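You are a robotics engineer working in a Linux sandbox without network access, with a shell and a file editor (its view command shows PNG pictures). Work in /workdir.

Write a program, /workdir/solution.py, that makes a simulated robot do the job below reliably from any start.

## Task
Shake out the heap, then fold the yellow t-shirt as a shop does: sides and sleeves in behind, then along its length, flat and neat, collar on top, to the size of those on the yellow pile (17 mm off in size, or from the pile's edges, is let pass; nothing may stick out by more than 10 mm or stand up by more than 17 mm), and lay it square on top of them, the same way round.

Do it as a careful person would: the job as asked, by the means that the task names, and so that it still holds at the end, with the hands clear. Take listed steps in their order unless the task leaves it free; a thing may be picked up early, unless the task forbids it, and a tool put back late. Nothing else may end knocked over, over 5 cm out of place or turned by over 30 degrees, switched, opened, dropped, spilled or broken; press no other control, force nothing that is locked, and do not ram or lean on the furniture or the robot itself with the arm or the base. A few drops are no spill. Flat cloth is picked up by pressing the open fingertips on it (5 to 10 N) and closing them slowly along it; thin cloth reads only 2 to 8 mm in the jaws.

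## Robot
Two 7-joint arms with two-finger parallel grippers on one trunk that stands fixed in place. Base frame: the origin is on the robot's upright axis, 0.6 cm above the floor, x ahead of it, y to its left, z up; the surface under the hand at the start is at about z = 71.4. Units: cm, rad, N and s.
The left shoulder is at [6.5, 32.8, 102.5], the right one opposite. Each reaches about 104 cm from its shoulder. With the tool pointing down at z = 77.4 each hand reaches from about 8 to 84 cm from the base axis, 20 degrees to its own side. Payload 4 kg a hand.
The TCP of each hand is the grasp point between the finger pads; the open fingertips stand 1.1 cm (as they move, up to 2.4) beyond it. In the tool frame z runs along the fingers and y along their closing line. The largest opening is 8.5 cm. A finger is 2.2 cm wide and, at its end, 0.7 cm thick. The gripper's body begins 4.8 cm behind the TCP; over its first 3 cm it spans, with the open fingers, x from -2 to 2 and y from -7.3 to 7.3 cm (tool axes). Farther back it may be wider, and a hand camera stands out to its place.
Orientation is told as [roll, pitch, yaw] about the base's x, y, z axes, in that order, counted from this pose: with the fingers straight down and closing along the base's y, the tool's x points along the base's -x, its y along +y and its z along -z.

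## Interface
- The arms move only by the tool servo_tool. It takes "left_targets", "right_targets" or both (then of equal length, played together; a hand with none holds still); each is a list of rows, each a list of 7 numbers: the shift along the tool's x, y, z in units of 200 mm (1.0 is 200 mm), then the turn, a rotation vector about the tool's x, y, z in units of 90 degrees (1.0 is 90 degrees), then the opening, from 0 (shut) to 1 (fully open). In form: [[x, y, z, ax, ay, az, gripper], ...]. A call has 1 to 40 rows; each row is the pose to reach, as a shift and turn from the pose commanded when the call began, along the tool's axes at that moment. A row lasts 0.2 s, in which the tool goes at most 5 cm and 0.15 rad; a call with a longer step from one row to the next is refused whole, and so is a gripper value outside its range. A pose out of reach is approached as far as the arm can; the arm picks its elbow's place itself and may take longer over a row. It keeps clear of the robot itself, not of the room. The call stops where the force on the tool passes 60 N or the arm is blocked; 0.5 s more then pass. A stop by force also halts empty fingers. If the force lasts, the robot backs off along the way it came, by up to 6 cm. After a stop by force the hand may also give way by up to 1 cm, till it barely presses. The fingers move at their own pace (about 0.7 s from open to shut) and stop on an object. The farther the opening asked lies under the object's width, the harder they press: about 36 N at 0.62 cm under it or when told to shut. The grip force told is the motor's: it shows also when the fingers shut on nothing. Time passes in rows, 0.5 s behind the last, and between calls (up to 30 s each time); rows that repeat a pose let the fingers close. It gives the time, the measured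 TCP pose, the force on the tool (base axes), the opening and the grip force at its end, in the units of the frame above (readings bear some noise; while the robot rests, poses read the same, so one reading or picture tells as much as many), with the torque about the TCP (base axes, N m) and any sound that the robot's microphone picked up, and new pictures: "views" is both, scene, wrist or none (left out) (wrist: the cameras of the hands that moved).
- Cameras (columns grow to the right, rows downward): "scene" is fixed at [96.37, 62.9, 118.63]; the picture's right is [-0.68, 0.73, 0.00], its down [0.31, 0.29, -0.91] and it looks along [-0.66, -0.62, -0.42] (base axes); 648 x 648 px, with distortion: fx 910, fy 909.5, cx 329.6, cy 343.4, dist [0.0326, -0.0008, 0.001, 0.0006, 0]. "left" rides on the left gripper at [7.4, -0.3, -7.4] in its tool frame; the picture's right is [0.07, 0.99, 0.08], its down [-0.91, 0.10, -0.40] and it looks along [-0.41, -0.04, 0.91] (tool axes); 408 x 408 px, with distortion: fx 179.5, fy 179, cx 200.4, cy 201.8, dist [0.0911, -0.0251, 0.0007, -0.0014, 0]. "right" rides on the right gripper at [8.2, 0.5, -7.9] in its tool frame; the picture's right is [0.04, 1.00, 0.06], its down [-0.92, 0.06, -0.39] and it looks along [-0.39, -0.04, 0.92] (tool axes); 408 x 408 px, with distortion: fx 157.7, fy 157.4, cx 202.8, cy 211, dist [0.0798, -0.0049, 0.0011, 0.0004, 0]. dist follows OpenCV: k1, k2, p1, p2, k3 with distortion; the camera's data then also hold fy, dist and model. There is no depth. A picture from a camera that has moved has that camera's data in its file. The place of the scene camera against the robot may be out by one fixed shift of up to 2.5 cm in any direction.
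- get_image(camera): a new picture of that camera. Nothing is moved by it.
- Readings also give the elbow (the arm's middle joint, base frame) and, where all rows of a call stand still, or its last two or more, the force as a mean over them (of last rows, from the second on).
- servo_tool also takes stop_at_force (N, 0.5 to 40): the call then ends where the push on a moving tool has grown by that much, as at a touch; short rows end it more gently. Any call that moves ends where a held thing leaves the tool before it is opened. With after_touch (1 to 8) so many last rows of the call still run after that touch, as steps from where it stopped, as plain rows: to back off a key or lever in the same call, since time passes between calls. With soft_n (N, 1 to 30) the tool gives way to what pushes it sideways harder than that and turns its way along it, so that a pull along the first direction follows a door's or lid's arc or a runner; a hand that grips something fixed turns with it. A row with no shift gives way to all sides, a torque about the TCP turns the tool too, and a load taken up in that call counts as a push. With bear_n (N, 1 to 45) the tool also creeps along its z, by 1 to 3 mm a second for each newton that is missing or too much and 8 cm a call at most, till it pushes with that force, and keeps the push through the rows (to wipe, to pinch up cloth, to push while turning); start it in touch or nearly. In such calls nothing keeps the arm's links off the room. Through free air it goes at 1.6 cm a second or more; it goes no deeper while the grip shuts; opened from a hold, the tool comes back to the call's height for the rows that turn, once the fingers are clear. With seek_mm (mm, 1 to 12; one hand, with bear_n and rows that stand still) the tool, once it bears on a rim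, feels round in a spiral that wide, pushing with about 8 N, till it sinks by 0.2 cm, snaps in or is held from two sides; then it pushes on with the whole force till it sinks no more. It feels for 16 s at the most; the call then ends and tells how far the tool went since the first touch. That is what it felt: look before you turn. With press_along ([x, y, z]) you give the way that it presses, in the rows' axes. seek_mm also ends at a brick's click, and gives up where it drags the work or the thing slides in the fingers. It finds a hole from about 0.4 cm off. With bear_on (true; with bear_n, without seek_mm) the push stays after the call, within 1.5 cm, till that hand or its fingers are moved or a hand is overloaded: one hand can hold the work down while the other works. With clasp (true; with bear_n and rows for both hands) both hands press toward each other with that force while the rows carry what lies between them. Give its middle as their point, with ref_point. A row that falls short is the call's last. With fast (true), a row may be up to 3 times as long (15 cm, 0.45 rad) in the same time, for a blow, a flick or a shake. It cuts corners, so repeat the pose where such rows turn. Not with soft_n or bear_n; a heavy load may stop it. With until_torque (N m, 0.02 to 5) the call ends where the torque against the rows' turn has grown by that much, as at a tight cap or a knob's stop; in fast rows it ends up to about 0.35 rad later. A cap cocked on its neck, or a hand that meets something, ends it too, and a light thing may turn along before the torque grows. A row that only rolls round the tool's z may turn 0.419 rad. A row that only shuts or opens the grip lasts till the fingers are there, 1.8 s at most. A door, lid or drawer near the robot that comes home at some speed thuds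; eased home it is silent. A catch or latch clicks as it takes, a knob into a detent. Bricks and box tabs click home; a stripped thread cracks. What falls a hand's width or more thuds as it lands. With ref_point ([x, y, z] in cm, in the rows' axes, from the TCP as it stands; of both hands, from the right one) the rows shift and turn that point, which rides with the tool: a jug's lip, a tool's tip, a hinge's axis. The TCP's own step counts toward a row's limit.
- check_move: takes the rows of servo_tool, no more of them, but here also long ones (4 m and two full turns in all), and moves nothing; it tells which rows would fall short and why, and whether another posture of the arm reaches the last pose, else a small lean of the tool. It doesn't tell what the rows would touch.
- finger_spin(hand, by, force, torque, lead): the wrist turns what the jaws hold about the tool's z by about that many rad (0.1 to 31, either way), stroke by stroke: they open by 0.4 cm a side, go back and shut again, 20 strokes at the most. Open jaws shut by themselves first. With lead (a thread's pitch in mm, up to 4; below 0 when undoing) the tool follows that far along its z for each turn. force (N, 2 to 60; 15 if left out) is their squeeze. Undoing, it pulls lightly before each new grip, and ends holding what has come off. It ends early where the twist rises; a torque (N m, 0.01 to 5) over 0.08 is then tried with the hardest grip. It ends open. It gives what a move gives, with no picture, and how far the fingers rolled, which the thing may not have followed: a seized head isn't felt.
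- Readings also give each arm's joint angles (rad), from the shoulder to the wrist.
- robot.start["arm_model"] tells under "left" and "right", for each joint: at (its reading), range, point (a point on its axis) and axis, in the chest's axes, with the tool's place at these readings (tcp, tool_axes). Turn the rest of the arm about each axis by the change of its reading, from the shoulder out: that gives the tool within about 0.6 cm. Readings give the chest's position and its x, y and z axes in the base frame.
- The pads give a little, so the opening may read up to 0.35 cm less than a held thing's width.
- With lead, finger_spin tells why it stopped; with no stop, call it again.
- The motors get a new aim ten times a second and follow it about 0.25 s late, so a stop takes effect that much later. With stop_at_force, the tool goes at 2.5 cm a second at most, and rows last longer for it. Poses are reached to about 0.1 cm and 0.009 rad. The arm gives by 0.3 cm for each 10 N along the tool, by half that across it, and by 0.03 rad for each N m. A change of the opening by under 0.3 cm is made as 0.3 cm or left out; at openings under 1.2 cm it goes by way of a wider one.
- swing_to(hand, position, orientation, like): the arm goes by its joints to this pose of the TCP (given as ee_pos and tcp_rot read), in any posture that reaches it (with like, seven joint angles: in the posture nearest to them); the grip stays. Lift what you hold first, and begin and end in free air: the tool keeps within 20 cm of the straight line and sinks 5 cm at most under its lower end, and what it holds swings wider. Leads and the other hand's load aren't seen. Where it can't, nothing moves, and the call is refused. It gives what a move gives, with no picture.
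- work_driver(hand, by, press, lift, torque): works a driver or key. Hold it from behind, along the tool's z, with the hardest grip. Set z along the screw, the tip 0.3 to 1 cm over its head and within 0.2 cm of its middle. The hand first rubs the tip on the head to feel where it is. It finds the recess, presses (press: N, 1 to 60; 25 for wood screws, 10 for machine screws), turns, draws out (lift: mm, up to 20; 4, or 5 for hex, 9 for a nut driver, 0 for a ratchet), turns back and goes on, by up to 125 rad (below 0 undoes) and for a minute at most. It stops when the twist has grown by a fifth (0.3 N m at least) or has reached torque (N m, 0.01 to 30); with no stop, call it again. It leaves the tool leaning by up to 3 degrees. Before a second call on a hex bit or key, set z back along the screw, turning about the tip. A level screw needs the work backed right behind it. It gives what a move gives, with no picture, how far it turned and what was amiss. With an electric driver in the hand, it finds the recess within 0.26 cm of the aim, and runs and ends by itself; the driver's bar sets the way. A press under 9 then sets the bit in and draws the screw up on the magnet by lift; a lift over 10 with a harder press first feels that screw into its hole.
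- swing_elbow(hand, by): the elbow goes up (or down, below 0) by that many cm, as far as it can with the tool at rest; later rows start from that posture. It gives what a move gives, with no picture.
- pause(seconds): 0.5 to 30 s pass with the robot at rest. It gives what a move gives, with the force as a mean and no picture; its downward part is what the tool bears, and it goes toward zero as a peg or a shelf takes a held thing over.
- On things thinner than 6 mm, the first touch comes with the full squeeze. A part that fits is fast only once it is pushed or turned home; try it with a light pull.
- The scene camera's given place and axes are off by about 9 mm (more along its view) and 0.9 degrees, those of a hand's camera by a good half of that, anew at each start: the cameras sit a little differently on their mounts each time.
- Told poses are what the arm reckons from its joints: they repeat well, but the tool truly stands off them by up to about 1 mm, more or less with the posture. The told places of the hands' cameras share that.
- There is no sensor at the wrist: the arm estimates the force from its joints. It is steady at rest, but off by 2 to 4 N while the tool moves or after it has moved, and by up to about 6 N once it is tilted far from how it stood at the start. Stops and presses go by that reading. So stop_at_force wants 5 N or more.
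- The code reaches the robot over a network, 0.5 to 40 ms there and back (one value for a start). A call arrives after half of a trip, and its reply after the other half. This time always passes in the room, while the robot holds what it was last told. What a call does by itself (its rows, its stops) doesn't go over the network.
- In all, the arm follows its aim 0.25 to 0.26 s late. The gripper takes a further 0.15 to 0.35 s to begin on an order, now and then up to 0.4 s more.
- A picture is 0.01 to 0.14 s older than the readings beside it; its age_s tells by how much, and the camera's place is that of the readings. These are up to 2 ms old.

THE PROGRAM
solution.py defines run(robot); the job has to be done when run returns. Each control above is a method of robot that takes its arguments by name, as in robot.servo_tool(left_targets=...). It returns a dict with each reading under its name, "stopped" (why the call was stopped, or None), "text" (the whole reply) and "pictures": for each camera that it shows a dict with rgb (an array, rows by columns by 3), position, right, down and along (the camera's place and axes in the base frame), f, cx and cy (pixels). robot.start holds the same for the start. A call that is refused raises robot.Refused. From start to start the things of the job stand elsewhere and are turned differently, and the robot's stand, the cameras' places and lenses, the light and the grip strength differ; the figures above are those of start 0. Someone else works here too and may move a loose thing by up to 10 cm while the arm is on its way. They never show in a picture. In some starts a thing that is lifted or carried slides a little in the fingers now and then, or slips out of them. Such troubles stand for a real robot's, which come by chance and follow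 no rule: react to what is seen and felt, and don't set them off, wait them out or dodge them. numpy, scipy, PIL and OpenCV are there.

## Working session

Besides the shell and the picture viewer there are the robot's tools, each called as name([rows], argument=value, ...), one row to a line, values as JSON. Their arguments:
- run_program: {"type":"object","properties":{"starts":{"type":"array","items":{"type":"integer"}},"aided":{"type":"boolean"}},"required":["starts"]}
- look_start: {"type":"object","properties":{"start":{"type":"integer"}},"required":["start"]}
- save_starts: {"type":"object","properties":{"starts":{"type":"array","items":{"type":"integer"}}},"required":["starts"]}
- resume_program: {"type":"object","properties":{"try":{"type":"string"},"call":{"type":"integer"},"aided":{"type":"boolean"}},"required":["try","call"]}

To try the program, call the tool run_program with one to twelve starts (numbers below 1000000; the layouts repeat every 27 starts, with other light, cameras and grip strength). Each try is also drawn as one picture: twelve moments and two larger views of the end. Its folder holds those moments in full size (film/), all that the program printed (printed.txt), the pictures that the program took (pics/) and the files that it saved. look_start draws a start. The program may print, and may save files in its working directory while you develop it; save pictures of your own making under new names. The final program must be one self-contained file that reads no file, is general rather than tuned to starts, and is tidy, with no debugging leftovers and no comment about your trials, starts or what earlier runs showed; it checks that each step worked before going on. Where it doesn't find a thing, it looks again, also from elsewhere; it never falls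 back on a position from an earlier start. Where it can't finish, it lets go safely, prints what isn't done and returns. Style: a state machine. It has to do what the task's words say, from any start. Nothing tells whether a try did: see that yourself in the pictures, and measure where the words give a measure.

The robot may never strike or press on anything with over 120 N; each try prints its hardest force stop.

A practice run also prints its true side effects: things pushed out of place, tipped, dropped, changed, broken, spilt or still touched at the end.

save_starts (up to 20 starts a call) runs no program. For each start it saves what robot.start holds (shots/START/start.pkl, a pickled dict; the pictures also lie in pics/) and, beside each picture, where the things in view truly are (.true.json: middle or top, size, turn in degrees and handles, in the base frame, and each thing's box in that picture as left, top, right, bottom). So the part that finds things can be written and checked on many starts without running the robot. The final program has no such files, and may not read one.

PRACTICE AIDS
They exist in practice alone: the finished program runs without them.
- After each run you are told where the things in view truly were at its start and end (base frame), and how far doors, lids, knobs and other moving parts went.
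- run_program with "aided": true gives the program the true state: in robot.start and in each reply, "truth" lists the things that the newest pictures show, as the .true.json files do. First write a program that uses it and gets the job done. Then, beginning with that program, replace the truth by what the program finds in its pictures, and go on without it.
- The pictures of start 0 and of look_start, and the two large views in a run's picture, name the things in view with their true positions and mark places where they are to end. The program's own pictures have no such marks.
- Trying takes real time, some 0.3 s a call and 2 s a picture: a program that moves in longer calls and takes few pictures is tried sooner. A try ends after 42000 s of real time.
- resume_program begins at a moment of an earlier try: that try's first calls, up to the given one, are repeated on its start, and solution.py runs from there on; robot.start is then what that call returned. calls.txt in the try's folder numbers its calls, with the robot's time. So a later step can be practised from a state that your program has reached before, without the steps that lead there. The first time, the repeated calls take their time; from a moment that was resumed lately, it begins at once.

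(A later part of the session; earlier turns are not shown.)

```bash
cd /workdir && cat src/b_vision.py src/c_shirt.py
```

```text
# ---------------------------------------------------------------- seeing

INNER_SLOPE = 0.6        # of a hand camera's last ray, against the tool's axis, that passes the fingers
RED = 0.55               # log(red / green) over the table's that parts the print's red from the cloth


class Eye:
    """What has been learnt about one hand's camera."""

    def __init__(self):
        self.mount = np.zeros(6)            # shift and turn from the told place, in its own axes
        self.table_tint = np.zeros(2)       # log(red / green), log(green / blue)
        self.cloth_tint = 0.85              # log(green / blue) of the cloth over the table's
        self.outer_slope = 0.4              # of its last ray on the side away from the fingers


class View:
    """A picture of a hand's camera, with the camera's place."""

    def __init__(self, picture, eye, tool_axes):
        self.rgb = np.asarray(picture["rgb"])
        self.eye = eye
        self.tool_axes = tool_axes
        self.told = (np.array(picture["position"], float),
                     np.array([picture["right"], picture["down"], picture["along"]], float).T)
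        self.matrix = np.array([[picture["f"], 0, picture["cx"]],
                                [0, picture.get("fy", picture["f"]), picture["cy"]], [0, 0, 1]], float)
        self.dist = np.array(picture.get("dist", np.zeros(5)), float)
        self.logs = np.log(cv2.GaussianBlur(self.rgb.astype(np.float32), (0, 0), 0.7) + 4)
        self.remount(eye.mount)

    def remount(self, mount):
        position, axes = self.told
        self.position = position + axes @ mount[:3]
        self.axes = axes @ cv2.Rodrigues(mount[3:])[0]

    def pixels(self, points):
        """Where points of the base frame show; far outside the picture if they don't."""
        local = (points - self.position.astype(points.dtype)) @ self.axes.astype(points.dtype)
        depth = np.maximum(local[..., 2], 0.1)
        x, y = local[..., 0] / depth, local[..., 1] / depth
        k1, k2, p1, p2, k3 = self.dist.tolist()
        r2 = np.minimum(x * x + y * y, 4.0)
        gain = 1 + r2 * (k1 + r2 * (k2 + r2 * k3))
        (fx, _, cx), (_, fy, cy) = self.matrix[:2].tolist()
        u = fx * (x * gain + 2 * p1 * x * y + p2 * (r2 + 2 * x * x)) + cx
        v = fy * (y * gain + 2 * p2 * x * y + p1 * (r2 + 2 * y * y)) + cy
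        return np.stack([np.where(r2 < 3.0, u, -1000), v], -1)

    def clear(self):
        """The part of the picture that the hand itself doesn't hide."""
        ray = self.tool_axes @ [-INNER_SLOPE, 0, 1]
        mask = np.zeros(self.rgb.shape[:2], np.float32)
        mask[2:int(self.pixels(self.position + ray)[1]), 2:-2] = 1
        return mask

    def outer_slope(self):
        slopes = np.arange(0.1, 0.8, 0.01)
        rows = self.pixels(self.position + np.c_[slopes, 0 * slopes, 0 * slopes + 1] @ self.tool_axes.T)[:, 1]
        return slopes[np.argmin(np.abs(rows - 12))]

    def tints(self):
        """How much redder and how much yellower than the table each pixel is."""
        red, green, blue = np.moveaxis(self.logs, -1, 0)
        redder, yellower = self.eye.table_tint.tolist()
        return red - green - redder, green - blue - yellower

    def yellowness(self):
        """About 1 on the cloth and 0 on the table."""
        redder, yellower = self.tints()
        share = (1 - np.exp(-yellower)) / float(1 - np.exp(-self.eye.cloth_tint))
        hue = (redder < np.minimum(0.7 * yellower, RED)) & (redder > -0.12)
        return np.where(hue, share, np.minimum(share, 0)).astype(np.float32)

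    def redness(self):
        return (self.tints()[0] > RED).astype(np.float32)

    def bareness(self):
        """1 where the picture is smooth and has the table's colour."""
        redder, yellower = (cv2.GaussianBlur(t, (0, 0), 1.5) for t in self.tints())
        rough = ndimage.gaussian_gradient_magnitude(self.logs[..., 2], 1.2)
        return ((np.abs(redder) < 0.07) & (np.abs(yellower) < 0.15) & (rough < 0.035)).astype(np.float32)


class Grid:
    """A map of a level rectangle seen from above; its rows run against the way `up`."""

    def __init__(self, centre, size, cell, up=0.0):
        self.cell = cell
        self.shape = (int(size[0] / cell), int(size[1] / cell))
        self.steps = -cell * np.array([across(heading(up)), heading(up)])
        self.corner = np.asarray(centre[:2]) - np.array(self.shape[::-1]) / 2 @ self.steps
        rows, cols = np.indices(self.shape)
        self.points = self.to_xy(np.stack([cols, rows], -1)).astype(np.float32)

    def to_xy(self, cells):
        return self.corner + np.asarray(cells, float) @ self.steps

    def to_cells(self, xy):
        return (np.asarray(xy) - self.corner) @ self.steps.T / self.cell ** 2

    def draw(self, view, z, *images):
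        """Images of the view, laid on the level z."""
        uv = view.pixels(np.dstack([self.points, np.full(self.shape, z, np.float32)])).astype(np.float32)
        return [cv2.remap(image, uv, None, cv2.INTER_LINEAR) for image in images]

    def read(self, image, xy):
        cells = self.to_cells(xy)
        return ndimage.map_coordinates(image, [np.atleast_1d(cells[..., 1]), np.atleast_1d(cells[..., 0])],
                                       order=1, mode="nearest")

    def fill(self, polygon):
        corners = np.round(16 * self.to_cells(polygon)).astype(np.int32)
        return cv2.fillPoly(np.zeros(self.shape, np.uint8), [corners], 1, shift=4) > 0

    def depth(self, mask):
        """How far inside the mask each cell lies; below 0 outside."""
        inside = cv2.distanceTransform(mask.astype(np.uint8), cv2.DIST_L2, 5)
        outside = cv2.distanceTransform((~mask).astype(np.uint8), cv2.DIST_L2, 5)
        return self.cell * np.clip(np.where(mask, inside - 0.5, 0.5 - outside), -1e4, 1e4)

    def grown(self, mask, by):
        return self.depth(mask) > -by

    def area(self, mask):
        return np.count_nonzero(mask) * self.cell ** 2

    def patches(self, mask, least):
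        """The connected parts of the mask with at least that area, largest first."""
        _, labels, stats, _ = cv2.connectedComponentsWithStats(mask.astype(np.uint8), connectivity=4)
        areas = stats[1:, cv2.CC_STAT_AREA] * self.cell ** 2
        return [labels == k + 1 for k in np.argsort(-areas) if areas[k] >= least]

    def middle(self, mask):
        return self.points[mask].mean(0, dtype=float)

    def outline(self, mask):
        contours = cv2.findContours(mask.astype(np.uint8), cv2.RETR_EXTERNAL, cv2.CHAIN_APPROX_NONE)[0]
        return self.to_xy(max(contours, key=len)[:, 0])

    def hull(self, mask):
        return self.to_xy(cv2.convexHull(cv2.findNonZero(mask.astype(np.uint8)))[:, 0])


class Frame:
    """A place and a bearing on the table; its coordinates are (ahead, to the left)."""

    def __init__(self, origin, angle):
        self.origin, self.angle = np.array(origin[:2], float), float(angle)
        self.ahead = heading(angle)
        self.left = across(self.ahead)

    def out(self, local):
        return self.origin + np.asarray(local, float) @ np.array([self.ahead, self.left])

    def into(self, xy):
        return (np.asarray(xy, float) - self.origin) @ np.array([self.ahead, self.left]).T

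    @staticmethod
    def matching(local, xy):
        """The frame that brings the local points nearest to the seen ones."""
        a, b = local - local.mean(0), xy - xy.mean(0)
        angle = np.arctan2((a[:, 0] * b[:, 1] - a[:, 1] * b[:, 0]).sum(), (a * b).sum())
        return Frame(xy.mean(0) - Frame((0, 0), angle).out(local.mean(0)), angle)


# The print's white spots (small hub, window, large hub) from a folded shirt's middle, collar ahead.
PRINT_SPOTS = np.array([[-6.1, -3.6], [-0.5, 2.35], [-5.0, 3.0]])


def find_prints(view, centre, span, z):
    """The white spots of each whole print that lies flat on the level z."""
    grid = Grid(centre, (span, span), max(0.15, span / 600))
    yellow, red, blue = grid.draw(view, z, view.yellowness(), view.redness(), view.rgb[..., 2].astype(np.float32))
    found = []
    for cloth in grid.patches(yellow > 0.5, 150):
        inner = grid.fill(grid.outline(cloth)) & ~cloth
        if grid.area(inner) < 25 or grid.area(inner & (red > 0.5)) < 3:
            continue
        white = inner & (blue > 0.4 * np.median(blue[cloth]) + 0.6 * np.percentile(blue[inner], 95))
        spots = np.array([grid.middle(s) for s in grid.patches(white, 0.3)[:3]])
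        if len(spots) < 3:
            continue
        spots = spots[np.argsort(np.linalg.norm(np.roll(spots, 1, 0) - np.roll(spots, 2, 0), axis=1))]
        if np.abs(Frame.matching(PRINT_SPOTS, spots).out(PRINT_SPOTS) - spots).max() < 0.8:
            found.append(spots)
    return found


def learn_colours(view, pile, z):
    """Takes the tints of table and cloth for the view's camera from the pile and its surroundings."""
    grid = Grid(pile.origin, (44, 44), 0.4)
    logs, clear = grid.draw(view, z, view.logs, view.clear())
    depth = grid.depth(grid.fill(pile.out(rectangle(21, 18))))
    tints = -np.diff(logs, axis=2)
    ring, top = (clear > 0.99) & (depth < -4) & (depth > -8), (clear > 0.99) & (depth > 1) & (depth < 3)
    if grid.area(ring) > 100 and grid.area(top) > 30:
        view.eye.table_tint = np.median(tints[ring], 0)
        view.eye.cloth_tint = float(np.median(tints[top][:, 1]) - view.eye.table_tint[1])


Sighting = namedtuple("Sighting", "view spots pixels")


def calibrate(sightings, z, felt_z=None):
    """Fits the cameras' mounts and the spots' place to the sightings; gives the spots and their height."""
    eyes = list(dict.fromkeys(s.view.eye for s in sightings))
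    spread = np.tile([0.4, 0.4, 0.8, 0.008, 0.008, 0.008], len(eyes))

    def misfit(x):
        points = np.c_[x[:6].reshape(3, 2), [x[6]] * 3]
        errors = [x[7:] / spread, [(x[6] - z) / 2 if felt_z is None else (x[6] - felt_z) / 0.1]]
        for view, _, pixels in sightings:
            view.remount(x[7:].reshape(-1, 6)[eyes.index(view.eye)])
            errors.append((view.pixels(points) - pixels).ravel() / 0.3)
        return np.concatenate(errors)

    guess = np.r_[np.median([s.spots for s in sightings], 0).ravel(), z, 0 * spread]
    fit = optimize.least_squares(misfit, guess, loss="soft_l1", max_nfev=80)
    if np.abs(fit.fun).max() > 8:
        return None
    for eye, mount in zip(eyes, fit.x[7:].reshape(-1, 6)):
        eye.mount = mount
    return fit.x[:6].reshape(3, 2), float(fit.x[6])


class Table:
    """The table's top round the shirt: where it is bare, and its near edge."""

    def __init__(self, views, heap, z):
        self.grid = grid = Grid(heap, (130, 130), 0.5)
        near = np.linalg.norm(grid.points - heap, axis=2)
        bare, cloth = np.zeros(grid.shape, bool), np.zeros(grid.shape, bool)
        for view in views:
            smooth, yellow = grid.draw(view, z, view.bareness() * view.clear(), view.yellowness())
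            for patch in grid.patches(grid.grown(smooth > 0.5, -0.7), 500):
                if near[patch].min() < 20:
                    bare |= grid.grown(patch, 1.2)
            for patch in grid.patches(yellow > 0.6, 80):
                if near[patch].min() < 5:
                    cloth |= grid.fill(grid.hull(patch))
        if grid.area(bare) < 1000:
            raise Trouble("the table round the shirt wasn't seen")
        hull = grid.hull(bare)
        self.top = grid.depth(grid.fill(hull))
        free = (bare | grid.grown(cloth, 3.5)) & (self.top > 0)
        self.free = ~np.any(grid.patches(~free, 8), 0)
        self.room = grid.depth(self.free)
        self.edge = self.near_edge(grid.outline(self.top > 0), grid.depth(bare), heap)
        self.clear = grid.depth(self.free | (self.edge.into(grid.points)[..., 0] < 2.5))

    def off_things(self, xy):
        """How far these places lie from the other things."""
        return self.grid.read(self.clear, xy)

    def near_edge(self, rim, bare_depth, heap):
        """A frame on the edge that faces the robot, pointing across the table."""
        rim = rim[self.grid.read(bare_depth, rim) > -0.8]
        best = (0, None)
        for angle in angle_of(heap) + np.radians(np.arange(-60, 60, 1.0)):
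            offsets = rim @ heading(angle)
            on = offsets < offsets.min() + 1.5
            best = max(best, (on.sum(), on), key=lambda b: b[0])
        points = rim[best[1]]
        ahead = np.linalg.svd(points - points.mean(0), full_matrices=False)[2][1]
        ahead *= np.sign(ahead @ (heap - points.mean(0)))
        return Frame(heap - ((heap - points.mean(0)) @ ahead) * ahead, angle_of(ahead))


def find_heap(views, pile, z):
    """The middle of the largest yellow patch that lies on bare table and isn't the pile, or None."""
    grid = Grid((60, 0), (110, 190), 0.5)
    best = (0, None)
    for view in views:
        yellow, bare = grid.draw(view, z + 3, view.yellowness() * view.clear(), view.bareness())
        yellow[grid.fill(pile.out(rectangle(27, 23)))] = 0
        for patch in grid.patches(yellow > 0.7, 80):
            ring = grid.grown(patch, 6) & ~grid.grown(patch, 3)
            if bare[ring].mean() > 0.35:
                best = max(best, (grid.area(patch), grid.middle(patch)), key=lambda b: b[0])
    return best[1]


def find_cloth(view, centre, z, hidden):
    """The largest yellow silhouette on the level z, without the box whose corners are given; or None."""
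    grid = Grid(centre, (84, 84), 0.2)
    yellow, red, green = grid.draw(view, z, view.yellowness(), view.redness(), view.logs[..., 1])
    if hidden is not None:
        rays = hidden - view.position
        shadow = view.position[:2] + rays[:, :2] * (z - view.position[2]) / rays[:, 2:]
        yellow[grid.fill(cv2.convexHull(shadow.astype(np.float32))[:, 0])] = 0
    patches = grid.patches(yellow > 0.55, 30)
    if not patches:
        return None
    mask = grid.fill(grid.outline(patches[0]))
    inked = np.zeros_like(mask)
    for hole in grid.patches(grid.grown(grid.grown(mask, 6), -6) & ~patches[0], 0.5):
        if grid.area(hole & (red > 0.5)) > max(0.3, 0.08 * grid.area(hole)):
            inked |= hole
    return Blot(grid, mask | inked, inked, inked & (red < 0.1) & (green < np.median(green[mask]) - 0.5))


def relief(views, grid, levels):
    """For each cell, the level at which the grain of the cloth matches best between the views."""
    def blurred(image, by):
        return cv2.GaussianBlur(image, (0, 0), by)

    def likeness(a, b):
        ab, aa, bb = (blurred(image, 1 / grid.cell) for image in (a * b, a * a, b * b))
        return ab / np.sqrt(aa * bb + 1e-6)

    grains = []
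    for view in views:
        shade = np.log(view.rgb[..., :2].mean(2, dtype=np.float32) + 4)
        grain = blurred(shade, 0.6) - blurred(shade, 2.5)
        grains.append(grain / np.sqrt(blurred(grain * grain, 3) + 1e-5))
    matches = []
    for z in levels:
        drawn = [grid.draw(view, z, grain)[0] for view, grain in zip(views, grains)]
        matches.append(sum(likeness(*pair) for pair in combinations(drawn, 2)))
    return levels[np.argmax(matches, 0)]


# ---------------------------------------------------------------- the shirt's shape

# Its frame has the origin at the hem's middle and the collar ahead.
HEM, ARMPIT, CUFF, SLEEVE, SHOULDER, COLLAR, NECK = HALF_SHIRT = np.array(
    [[0, 15.85], [25.8, 15.85], [25.0, 20.2], [32.6, 24.5], [40.0, 13.4], [43.5, 5.2], [42.4, 2.0]])
MIRROR = np.array([1, -1])
HEM_CORNERS = np.array([HEM, HEM * MIRROR])
SHIRT = np.r_[HALF_SHIRT, HALF_SHIRT[::-1] * MIRROR]


def dotted(polygon, spacing):
    """Evenly spaced points round a closed polygon."""
    ring = np.r_[polygon, polygon[:1]]
    way = np.r_[0, np.cumsum(np.linalg.norm(np.diff(ring, axis=0), axis=1))]
    marks = np.linspace(0, way[-1], int(way[-1] / spacing), endpoint=False)
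    return np.c_[np.interp(marks, way, ring[:, 0]), np.interp(marks, way, ring[:, 1])]


RIM = dotted(SHIRT, 0.7)
LOWER_RIM = RIM[RIM[:, 0] < 19]
BODY_RIM = RIM[(np.abs(RIM[:, 1]) < 16) & (RIM[:, 0] > 4)]
CREASE = np.array([[0.0, 7.8], [40.0, 8.9]])        # narrower below, so that the hem stays hidden


class Blot:
    """The cloth's silhouette on the table, with what shows of its print and of the print's dark wheels."""

    def __init__(self, grid, mask, inked, wheels):
        self.grid, self.mask, self.inked, self.wheels = grid, mask, inked, wheels
        self.depth = grid.depth(mask)
        self.outline = grid.outline(mask)
        self.middle, self.area = grid.middle(mask), grid.area(mask)

    def inside(self, xy):
        return self.grid.read(self.depth, xy).astype(float)

    def fit(self, rim, guess):
        """The frame near the guess that lays the most of these rim points on the outline."""
        x = np.r_[guess.origin, guess.angle]
        for scale in (1.5, 0.3):
            x = optimize.least_squares(lambda x: self.inside(Frame(x, x[2]).out(rim)), x, loss="cauchy",
                                       f_scale=scale, jac=lambda x: self.slopes(rim, x), max_nfev=30).x
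        return Frame(x, x[2])

    def slopes(self, rim, x):
        xy = Frame(x, x[2]).out(rim)
        gx, gy = ((self.inside(xy + d) - self.inside(xy - d)) / 0.8 for d in 0.4 * np.eye(2))
        return np.c_[gx, gy, gy * (xy[:, 0] - x[0]) - gx * (xy[:, 1] - x[1])]

    def agreement(self, rim, frame, within=1.0):
        return float(np.mean(np.abs(self.inside(frame.out(rim))) < within))

    def flank(self, frame, line):
        """The ends of a line that runs along the frame, moved sideways onto the outline."""
        x, y = frame.into(self.outline).T
        on = (x > line[0, 0] + 3) & (x < line[1, 0] - 3) & (y * line[0, 1] > 0)
        return np.c_[line[:, 0], np.polyval(np.polyfit(x[on], y[on], 1), line[:, 0])]

    def excess(self, frame, length, width):
        """How far the cloth reaches beyond a rectangle round the frame's origin."""
        return float((np.abs(frame.into(self.outline)) - (length / 2, width / 2)).max())

    def step(self, frame):
        """How deep the flanks of a folded piece are notched, as beside a corner that sticks out."""
        x, y = frame.into(self.outline).T
        hull = self.grid.depth(self.grid.fill(self.grid.hull(self.mask)))
        return float(self.grid.read(hull, self.outline)[(x < 8) & (np.abs(y) > 6)].max(initial=0))

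    def inward(self, xy):
        """The way from a point of the outline into the cloth."""
        near = self.mask & (np.linalg.norm(self.grid.points - xy.astype(np.float32), axis=2) < 3.5)
        return unit(self.grid.middle(near) - xy)

    def tips(self, widest):
        """Corners of the outline with at most that angle, sharpest first."""
        disc = cv2.getStructuringElement(cv2.MORPH_ELLIPSE, (int(7 / self.grid.cell) | 1,) * 2).astype(np.float32)
        cover = cv2.filter2D(self.mask.astype(np.float32), -1, disc / disc.sum())
        angles = 2 * np.pi * self.grid.read(cover, self.outline)
        found = []
        for xy in self.outline[np.argsort(angles)][:np.count_nonzero(angles < widest)]:
            if all(np.linalg.norm(xy - tip) > 5 for tip in found):
                found.append(xy)
        return found

    def bend(self, a, b):
        """How far the outline strays from the straight line between two of its points."""
        return np.abs(self.inside(np.linspace(a, b, 30)[3:-2])).max()

    def farthest(self, way, near, within):
        """The point of the outline near a place that lies farthest along a way."""
        off = np.linalg.norm(self.outline - near, axis=1)
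        points = self.outline[off <= max(within, off.min())]
        return points[np.argmax(points @ way)]

    def as_flat(self):
        """The frame of the flat shirt that fits best."""
        frames = [self.fit(RIM, Frame(self.middle - 22 * heading(a), a)) for a in np.radians(np.arange(0, 360, 30))]
        return max(frames, key=lambda f: self.agreement(RIM, f))

    def hem(self):
        """(agreement, frame) of the best place for the shirt's lower part."""
        frames = [self.as_flat()] if self.area > 1250 else []
        for a, b in permutations(self.tips(2.4), 2):
            frame = Frame((a + b) / 2, angle_of(a - b) - np.pi / 2)
            if 26 < np.linalg.norm(a - b) < 36 and abs(self.inside(frame.origin)[0]) < 2.5 \
                    and self.inside(frame.out((6, 0)))[0] > 3:
                frames.append(self.fit(LOWER_RIM, frame))
        return max([(0.0, None)] + [(self.agreement(LOWER_RIM, f, 1.3), f) for f in frames], key=lambda f: f[0])

    def corner(self, frame, local):
        """(tip, way inward) of the square corner near a place of the frame, whose middle line runs through the cloth."""
        outward = unit(np.sign(local - frame.into(self.middle) * [1, 0]) @ np.array([frame.ahead, frame.left]))
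        near = frame.out(local)
        points = self.outline[np.argsort(np.linalg.norm(self.outline - near, axis=1))[:int(7 / self.grid.cell)]]
        reach = points @ outward
        tip = points[reach > reach.max() - 0.5].mean(0)
        return tip + (reach.max() - tip @ outward) * outward, -outward

    def box(self, angle):
        """(frame on the middle, length, width) of a nearly rectangular silhouette that lies about that way."""
        for _ in range(3):
            frame = Frame(self.middle, angle)
            x, y = frame.into(self.outline).T
            flank = (x > x.min() + 0.15 * np.ptp(x)) & (x < x.max() - 0.15 * np.ptp(x))
            left, right = (np.polyfit(x[flank & side], y[flank & side], 1) for side in (y > 0, y < 0))
            slope, offset = (left + right) / 2
            angle += np.arctan(slope)
        return Frame(frame.out(((x.min() + x.max()) / 2, offset)), angle), np.ptp(x), left[1] - right[1]
```

```bash
cd /workdir && cat src/m_bench.py src/n_hands.py
```

```text
# ---------------------------------------------------------------- working at the table

PILE_HEIGHT = 3.6        # of the top shirt's print over the table, until both are measured
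PILE_BOUNDS = np.array([24.5, 20.5])
SAFE = 16.0              # the height at which empty hands pass over everything on the table
SIDE = {"left": 1.0, "right": -1.0}


class Bench(Motion):
    """The robot at its table, and what it has found there."""

    def __init__(self, robot):
        super().__init__(robot)
        self.eye = {h: Eye() for h in HANDS}
        self.z = 71.8
        self.pile_z = self.z + PILE_HEIGHT
        self.pile = self.table = None
        self.centre = None
        self.sightings = []

    def picture(self, hand):
        view = View(self.robot.get_image(camera=hand)["pictures"][hand], self.eye[hand], self.axes(hand))
        view.eye.outer_slope = view.outer_slope()
        return view

    def off_things(self, xy):
        """How far these places lie from the other things, with a margin round the pile."""
        beyond = np.abs(self.pile.into(xy)) - PILE_BOUNDS / 2
        off_pile = np.linalg.norm(np.maximum(beyond, 0), axis=-1) + np.minimum(beyond.max(-1), 0)
        return np.minimum(self.table.off_things(xy), off_pile)

    def follow_pile(self, view, least):
        """Tells whether the view shows the pile, and takes its place from there if that differs by so much."""
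        for spots in find_prints(view, self.pile.origin, 56, self.pile_z):
            off = np.linalg.norm(self.pile.out(PRINT_SPOTS) - spots, axis=1).max()
            if off < 15:
                if off > least:
                    print('PILE MOVED', off)  #DEV
                    self.pile = Frame.matching(PRINT_SPOTS, spots)
                return True
        return False

    def parked(self, hand, busy):
        """Where a hand waits while the other works at the given place."""
        arm = self.arm[hand]
        bearing = SIDE[hand] * np.clip(SIDE[hand] * arm.bearing(busy) + 0.95, -0.2, 1.15)
        return pose(arm.shoulder[:2] + 42 * heading(bearing), self.z + 32, bearing, gap=self.at[hand][GAP])

    def travel(self, goals, least=SAFE):
        """Takes empty hands to their goals or over them, as high as the arms leave each other room for."""
        def lifted(poses, lowest):
            for height in np.linspace(SAFE, lowest, 4):
                high = {h: self.raised(h, p, max(p[Z], self.z + height)) for h, p in poses.items()}
                if self.clearance(high) > 2:
                    break
            return high

        low = lifted({h: self.at[h] for h in goals if self.at[h][Z] < self.z + SAFE - 1}, 7.0)
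        over = lifted(goals, least)
        stations = ([low] if low else []) + self.in_turn({**self.at, **low}, over)
        if not self.go(*stations, step=9):
            for h, p in over.items():
                if np.abs(self.at[h] - p)[:GAP].max() > 0.5:
                    self.swing(h, p)

    def in_turn(self, start, goals):
        """Stations to the goals: both hands at once, or one after the other where that leaves more room."""
        def room(stations):
            least, now = 6.0, start
            for station in stations:
                goal = {**now, **station}
                for t in (0.25, 0.5, 0.75, 1.0):
                    least = min(least, self.clearance({h: now[h] + t * (goal[h] - now[h]) for h in HANDS}))
                now = goal
            return least

        singly = [{h: p} for h, p in goals.items()]
        return max([[goals], singly, singly[::-1]], key=room)

    def raised(self, hand, p, z):
        q = changed(p, z - p[Z])
        leant = self.arm[hand].leaning(q)
        return q if leant is None else leant

    def watch(self, hand, xy, z, distance, turn=0.0, aside=(0.0, 0.0), park=True):
        """A picture of a place from above, or None where the hand can't get there."""
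        p = self.arm[hand].watching(np.r_[xy, z], distance, turn, aside)
        if p is None or p[Z] < self.z + 13:
            return None
        goals = {hand: p, other(hand): self.parked(other(hand), xy)} if park else {hand: p}
        if self.clearance(goals) < 3:
            return None
        self.travel(goals)
        for h in goals:
            if abs(self.reading[h + "_joint angles"][1] - self.arm[h].joints(goals[h])[1]) > 0.55:
                print('POSTURE', h, self.reading[h + "_joint angles"])  #DEV
                with suppress(self.robot.Refused):
                    self.swing(h, goals[h])
        self.rest()
        return self.picture(hand)

    def overlook(self, hand, xy, span, turn=0.0, park=True, aside=0.0):
        """A picture that takes in so much of the table round a place, or None."""
        outer = self.eye[hand].outer_slope
        return self.watch(hand, xy, self.z, span / (outer + INNER_SLOPE), turn, ((outer - INNER_SLOPE) / 2, aside), park)

    def nearer_hand(self, xy):
        return min(HANDS, key=lambda h: np.linalg.norm(self.arm[h].shoulder[:2] - xy))

    def look_round(self):
        """Finds the pile and the heap roughly."""
        for h in sorted(HANDS, key=lambda h: -SIDE[h] * self.at[h][Y]):
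            self.swing(h, pose((42, 36 * SIDE[h]), self.z + 36, 0.0, gap=FULL_OPENING))
        views = []
        for hand, xy in (("left", (60, 20)), ("right", (60, -20)), ("right", (60, 10)), ("left", (60, -10)),
                         ("right", (48, -52)), ("left", (48, 52))):
            views.append(self.watch(hand, np.array(xy, float), self.z, 52))
            if views[-1] is None:
                views.pop()
                continue
            for spots in find_prints(views[-1], xy, 100, self.pile_z):
                self.pile = self.pile or Frame.matching(PRINT_SPOTS, spots)
            if self.pile and len(views) > 1:
                for view in views:
                    learn_colours(view, self.pile, self.pile_z)
                self.centre = find_heap(views, self.pile, self.z)
                if self.centre is not None:
                    return
        raise Trouble("the heap and the pile weren't both found")

    def calibrate_cameras(self):
        """Looks at the pile's print from all sides, which fixes the cameras' mounts and the pile's place."""
        sightings = []
        for farther in (0, 5, -3):
            for hand in HANDS:
                for distance, turn, aside in ((30, 0, (0, 0)), (34, 1.2, (0, 0.3)), (42, 2.4, (0.1, -0.2)),
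                                              (34, -1.2, (0, -0.3)), (29, -2.4, (0, 0))):
                    view = self.watch(hand, self.pile.origin, self.pile_z, distance + farther, turn, aside)
                    for spots in find_prints(view, self.pile.origin, 60, self.pile_z) if view else []:
                        self.pile = Frame.matching(PRINT_SPOTS, spots)
                        learn_colours(view, self.pile, self.pile_z)
                        sightings = [s for s in sightings if np.abs(s.spots - spots).max() < 4]
                        sightings.append(Sighting(view, spots, view.pixels(np.c_[spots, [self.pile_z] * 3])))
            fit = calibrate(sightings, self.pile_z) if len(sightings) >= 6 else None
            if fit:
                self.pile, self.pile_z = Frame.matching(PRINT_SPOTS, fit[0]), fit[1]
                self.z, self.sightings = self.pile_z - PILE_HEIGHT, sightings
                return
            sightings = sightings[-3:]
        raise Trouble("the pile couldn't be measured")

    def map_table(self):
        views = [self.overlook(h, self.centre + farther * unit(self.centre), 58)
                 for h, farther in (("right", 5), ("right", -10), ("left", 5))]
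        views = [v for v in views if v]
        heap = find_heap(views, self.pile, self.z)
        if heap is None:
            raise Trouble("the heap wasn't found again")
        self.table = table = Table(views, heap, self.z)
        grid = table.grid
        reach = np.max([np.linalg.norm(grid.points - self.arm[h].shoulder[:2], axis=2) for h in HANDS], 0)
        merit = np.minimum(table.room, 23) - 0.1 * reach
        self.centre = grid.points.reshape(-1, 2)[np.argmax(merit)].astype(float)
        return heap

    def touch_table(self, heap):
        """Feels the table's height beside the heap."""
        grid = self.table.grid
        room = np.minimum(self.table.room, np.linalg.norm(grid.points - heap, axis=2) - 13)
        merit = np.minimum(room, 9) - 0.05 * np.linalg.norm(grid.points - 0.7 * self.centre, axis=2)
        xy = grid.points.reshape(-1, 2)[np.argmax(merit)].astype(float)
        hand = self.nearer_hand(xy)
        p = self.raised(hand, pose(xy, 0, self.arm[hand].bearing(xy), gap=1.5), self.z + 1.0)
        self.travel({hand: p, other(hand): self.parked(other(hand), xy)})
        self.go({hand: changed(p, 2)}, {hand: p, "step": 0.7})
        self.play({hand: [p] * 10}, bear_n=9)
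        felt = fingertips(self.measured(hand))[:, 2].min()
        self.go({hand: changed(p, 6)})
        if abs(felt - self.z) < 1.0:
            self.z = felt
            fit = calibrate(self.sightings, self.pile_z, felt + PILE_HEIGHT)
            if fit:
                self.pile, self.pile_z = Frame.matching(PRINT_SPOTS, fit[0]), fit[1]


# ---------------------------------------------------------------- handling cloth

# Where the inner fingertip comes down, the way from there into the cloth, the opening,
# how much the closing direction matters, and how thick the cloth lies there.
Grip = namedtuple("Grip", "xy inward gap strict thick")

# Where a held point goes and how high over the table, how far the cloth has been turned
# by then, how far it has been turned over (0.5 while it hangs), and how the fingers lean.
Stop = namedtuple("Stop", "xy height turn over lean", defaults=(0.0, 0.5, (0.0, 0.0)))

LEANS = [np.arange(*limits) for limits in ((0, 0.24, 0.05), (0.25, 0.69, 0.05), (0.7, 1.06, 0.05), (-0.25, -0.64, -0.05))]
MOST_TURN = 2.7
FLAT_THICKNESS = 0.13    # of the unfolded shirt under a fingertip
APPROACH = 7.0           # the height from which two hands come down to a pinch


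class Hands(Bench):
    """Plans and plays pinches, and the ways that the pinched cloth is carried."""

    def body_height(self, hand, p):
        middles, radii = self.arm[hand].balls(p)
        return (middles[2:12, 2] - radii[2:12]).min() - self.z

    def crowding(self, hand, p, height):
        """How far the hand's body reaches into other things, if these are that high."""
        middles, radii = (part[2:12] for part in self.arm[hand].balls(p))
        over = np.maximum(middles[:, 2] - self.z - height, 0)
        aside = np.maximum(self.off_things(middles[:, :2]), 0)
        return max(0.0, (radii - np.hypot(over, aside)).max())

    def pinches(self, hand, grip, floor=0.0):
        """(cost, open pose, shut pose) of the ways to take a grip, cheapest first.

        Leaning fingers meet the cloth with their lower corners, so these are what is aimed.
        """
        arm, found = self.arm[hand], []
        bearing = arm.bearing(grip.xy)
        for off, side in product(np.radians(np.arange(-75, 76, 15)), (1, -1)):
            closing = heading(angle_of(grip.inward) + off)
            turn = wrap(angle_of(closing) + side * np.pi / 2 - bearing)
            for leans in LEANS if abs(turn) < MOST_TURN else ():
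                for lean in leans:
                    tilt = lean * heading(bearing + turn) + grip.thick / grip.gap * closing
                    xy = grip.xy - closing * grip.gap / 2 + np.sin(lean) * heading(bearing + turn)
                    p = pose(xy, self.z + floor + np.sin(abs(lean)), bearing + turn, tilt, grip.gap)
                    if arm.reaches(p) and arm.reaches(changed(p, 3)):
                        p = set_down(p, self.z + floor)
                        found.append((grip.strict * off ** 2 + lean ** 2 + 0.02 * turn ** 2,
                                      p, changed(p, gap=0.0, shift=closing * grip.gap / 2)))
                        break
        if not floor:
            found = [(cost + 0.03 * self.crowding(hand, p, 10.0), p, shut) for cost, p, shut in found
                     if self.off_things(fingertips(p)[:, :2]).min() > 0.3 and self.table.edge.into(p[:2])[0] > 0.3
                     and self.crowding(hand, p, 4.6) < 0.3 and self.body_height(hand, p) > 0]
        return sorted(found, key=lambda f: f[0])

    def holding(self, hand, stop, yaw, lean):
        """A pose in reach that holds cloth at the stop, or None."""
        arm = self.arm[hand]
        if abs(yaw - arm.bearing(stop.xy)) > MOST_TURN:
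            return None
        p = arm.leaning(pose(stop.xy, self.z + stop.height, yaw, lean + stop.lean), 1.6)
        if p is None or not arm.reaches(p):
            return None
        p = changed(set_down(changed(p, gap=1.5), p[Z]), gap=0.0)
        return p if self.body_height(hand, p) > min(stop.height - 1.0, 5.0) else None

    def dodging(self, hand, stop, beside, spread):
        """The lean that takes a wrist away from the other arm, whose hand is at the stop beside."""
        shoulder = self.arm[other(hand)].shoulder[:2]
        line = Frame(shoulder, angle_of(beside.xy - shoulder))
        along, aside = line.into(stop.xy) - line.into(beside.xy)
        if along > 0:
            return unit(beside.xy - stop.xy) * np.clip(0.035 * (spread - np.hypot(along, aside)), 0, 0.7)
        lean = np.clip(0.035 * (spread - SIDE[hand] * aside), 0, 0.9)
        return lean * unit(-SIDE[hand] * line.left - along / 15 * heading(self.arm[hand].bearing(stop.xy)))

    def carries(self, hand, pinches, course, dodges, toward, most):
        """(cost, poses, balls) of the best ways to carry a pinch along the course.

        As far as it can, the hand turns and leans with the cloth between its pads, so that this is
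        bent but not wrung; `toward` points from the held edge into the cloth.
        """
        cloth, trials = Frame((0, 0), angle_of(toward)), []
        for cost, p, shut in pinches:
            closing, lean = unit(cloth.into((shut - p)[:2])), cloth.into(p[LEAN_X:GAP])
            twist, slant = -2 * angle_of(closing), angle_of(closing) + lean @ across(closing)
            for turned, leant in product((1, 0.7, 0.35, 0) if abs(twist) > 0.6 else (1,), (1.4, 1, 0.5, 0)):
                if (leant > 1 and abs(slant) < 1.35) or (leant and turned < 0.7):
                    continue
                hanging = np.sign(slant) * leant * np.clip(abs(slant) - 0.3, 0, 0.9)
                wrung = 0.25 * (twist * (1 - turned)) ** 2 + 0.4 * (slant - hanging) ** 2
                trials.append((cost + wrung + 0.03 * (twist * turned) ** 2, p, shut,
                               twist * turned, min(leant, 1) * lean, hanging))
        found = []
        for cost, p, shut, twist, lying, hanging in sorted(trials, key=lambda t: t[0]):
            path, beyond = [p, shut], np.sin(p[LEAN_X:GAP] @ heading(p[YAW]))
            for stop, dodge in zip(course, dodges):
                flat, yaw = 1 - 2 * stop.over, p[YAW] + stop.turn + stop.over * twist
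                lean = Frame((0, 0), cloth.angle + stop.turn).out(lying * (flat, abs(flat)) + (0, (1 - abs(flat)) * hanging))
                lean += unit(dodge) * max(0, unit(dodge) @ (dodge - lean))
                path.append(self.holding(hand, stop._replace(xy=stop.xy + beyond * heading(yaw)), yaw, lean))
                if path[-1] is None:
                    break
            else:
                halfway = [(a + b) / 2 for a, b in zip(path[1:], path[2:])]
                over = self.raised(hand, p, self.z + APPROACH)
                found.append((cost, path, [self.arm[hand].balls(q) for q in path + halfway + [over]]))
                if len(found) == most:
                    break
        return found

    def plan(self, grips, courses, toward, hands=None):
        """The poses, from the pinch on, of the hands that best take these grips along their courses; or None."""
        orders = [hands] if hands else list(permutations(HANDS, len(grips)))
        pinches = {(h, k): self.pinches(h, grips[k]) for order in orders for k, h in enumerate(order)}
        for spread in (20, 27, 34, 42) if len(grips) > 1 else (0,):
            options = []
            for order in orders:
                ways = []
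                for k, h in enumerate(order):
                    leans = [self.dodging(h, *stops, spread) for stops in zip(courses[k], courses[-1 - k])]
                    ways.append(self.carries(h, pinches[h, k], courses[k], leans, toward, 70 if spread else 1))
                far = sum(np.linalg.norm(g.xy - self.arm[h].shoulder[:2]) for g, h in zip(grips, order))
                options += [(sum(w[0] for w in choice) + 0.002 * far, order, choice) for choice in product(*ways)]
            for cost, order, choice in sorted(options, key=lambda o: o[0]):
                if not spread or all(room_between(*balls) > 1.5 for balls in zip(choice[0][2], choice[1][2])):
                    print('PLAN %.2f' % cost, spread, *[(h, w[1][0][:6], w[1][:5][-1][3:6], w[1][-1][3:6]) for h, w in zip(order, choice)])  #DEV
                    self.cost = cost, spread  #DEV
                    return {h: w[1] for h, w in zip(order, choice)}
        return None

    def grip_at(self, tip, inward, bite, strict=0.6, thick=FLAT_THICKNESS, giving_way=None):
        """A grip on a corner or edge; deeper in, or along the way given, where other things leave no room."""
        gap = bite + 1.2
        for moved in np.arange(0.0, 6.0, 0.5):
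            xy = tip + bite * inward + moved * (inward if giving_way is None else giving_way)
            if self.off_things(xy - (gap + 0.7) * inward)[0] > 1.0 \
                    and self.table.edge.into(xy - gap / 2 * inward)[0] > 0.5:
                break
        return Grip(xy, inward, gap, strict, thick)

    def pinch(self, paths, thick=FLAT_THICKNESS, park=True):
        """Takes the cloth at the start of each path; a hand that feels too little tries again farther in."""
        idle = {h: self.parked(h, self.centre) for h in HANDS if park and h not in paths}
        self.travel({**idle, **{h: path[0] for h, path in paths.items()}}, APPROACH if len(paths) > 1 else SAFE)
        ways = {h: unit((path[1] - path[0])[:2]) for h, path in paths.items()}
        missing = list(paths)
        for deeper in (0.0, 0.7, 1.5):
            self.nip({h: changed(paths[h][0], gap=paths[h][0][GAP] + deeper, shift=deeper / 2 * ways[h])
                      for h in missing}, ways)
            snap(self)  #DEV
            missing = [h for h in paths if self.opening(h) < (0.125 + 0.42 * thick if deeper < 1 else 0.1)]
            if not missing:
                return
            print('MISSED', missing)  #DEV
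            self.let_go(*missing, gap=2.0)
            self.go({h: changed(self.at[h], 2.0) for h in missing})
        raise Trouble("a pinch took no cloth")

    def nip(self, poses, ways):
        """Presses the open fingertips on the cloth, and shuts the outer finger along it against the inner one."""
        above, shutting = {}, {}
        for h, p in poses.items():
            along = tool_frame(p)[1][:, 2]
            above[h] = changed(p, 0.2 - 0.6 * along[2], shift=-0.6 * along[:2])
        self.carry({h: changed(p, 3.0) for h, p in above.items()}, {"step": 1.1, **above}, empty=True)
        self.play({h: [p] * 5 for h, p in above.items()}, bear_n=8)
        for h, p in poses.items():
            sink = np.clip(self.at[h][Z] - p[Z] - 0.1, 0, 0.2)
            shutting[h] = [changed(self.at[h], -sink, gap * p[GAP], moved * p[GAP] * ways[h])
                           for gap, moved in ((0.8, 0.0), (0.6, 0.12), (0.45, 0.27), (0.33, 0.4), (0.0, 0.4))]
            shutting[h].append(changed(shutting[h][-1], 1.0))
        self.play(shutting)

    def holds(self, hand):
        return self.at[hand][GAP] == 0 and self.opening(hand) > 0.06

    def carry(self, *stations, step=4.6, empty=False):
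        """Goes through the stations, and checks that the hands got there with what they hold."""
        arrived = self.go(*stations, step=step)
        if not empty and not all(self.holds(h) for h in HANDS if h in stations[-1]):
            raise Trouble("the cloth slipped out of a hand")
        off = max(np.linalg.norm(self.at[h][:3] - stations[-1][h][:3]) for h in HANDS if h in stations[-1])
        if not arrived and off > 1.5:
            raise Trouble("a hand didn't get to its place")

    def follow(self, paths, first=0, last=None, step=4.6):
        """Carries the pinched cloth through these stops of its course."""
        stations = [dict(zip(paths, poses)) for poses in zip(*paths.values())][2:]
        self.carry(*stations[first:last], step=step)
        snap(self)  #DEV

    def let_go(self, *hands, gap=4.5):
        self.play({h: [changed(self.at[h], gap=gap)] for h in hands})

    def wipe_off(self, ways, length=2.0, gap=2.5):
        """Opens a little and strokes the pinched cloth flat, each hand along its way."""
        self.let_go(*ways, gap=gap)
        ends = {h: self.raised(h, changed(self.at[h], shift=length * way), self.at[h][Z]) for h, way in ways.items()}
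        self.go({"step": 1.0, **ends}, {"step": 2.0, **{h: self.raised(h, p, p[Z] + 4) for h, p in ends.items()}})
        snap(self)  #DEV

    def carrying(self, hand, xy, height, yaw=None, lean=(0.0, 0.0)):
        """A pose in reach that holds cloth high over a place."""
        arm = self.arm[hand]
        bearing = arm.bearing(xy)
        turn = 0.0 if yaw is None else np.clip(yaw - bearing, -2.5, 2.5)
        p = arm.leaning(pose(xy, self.z + height, bearing + turn, lean), 1.6)
        if p is None:
            raise Trouble("a place is out of reach")
        return p

    def carrying_pair(self, frame, width, height, yaws):
        """Poses that hold cloth left and right of a frame, with the wrists spread as far as the arms need."""
        for spread in np.arange(0.0, 0.81, 0.05):
            poses = {h: self.carrying(h, frame.out((0, SIDE[h] * width / 2)), height, yaws[h],
                                      -SIDE[h] * spread * frame.left) for h in HANDS}
            if self.clearance(poses) > 2.5:
                return poses
        raise Trouble("the arms are in each other's way")

    def shake(self, *hands, by=9.0):
        """Two quick strokes down and up, unless a joint would have to swing far for them."""
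        ends = [[self.arm[h].joints(changed(self.at[h], dz)) for dz in (-1, -by)] for h in hands]
        if all(a is not None and b is not None and np.abs(a - b)[::2].max() < 0.5 for a, b in ends):
            self.play({h: [changed(self.at[h], dz) for dz in (-by, 0, -by, 0, 0)] for h in hands}, fast=True)
        else: print('NOSHAKE', ends)  #DEV
```

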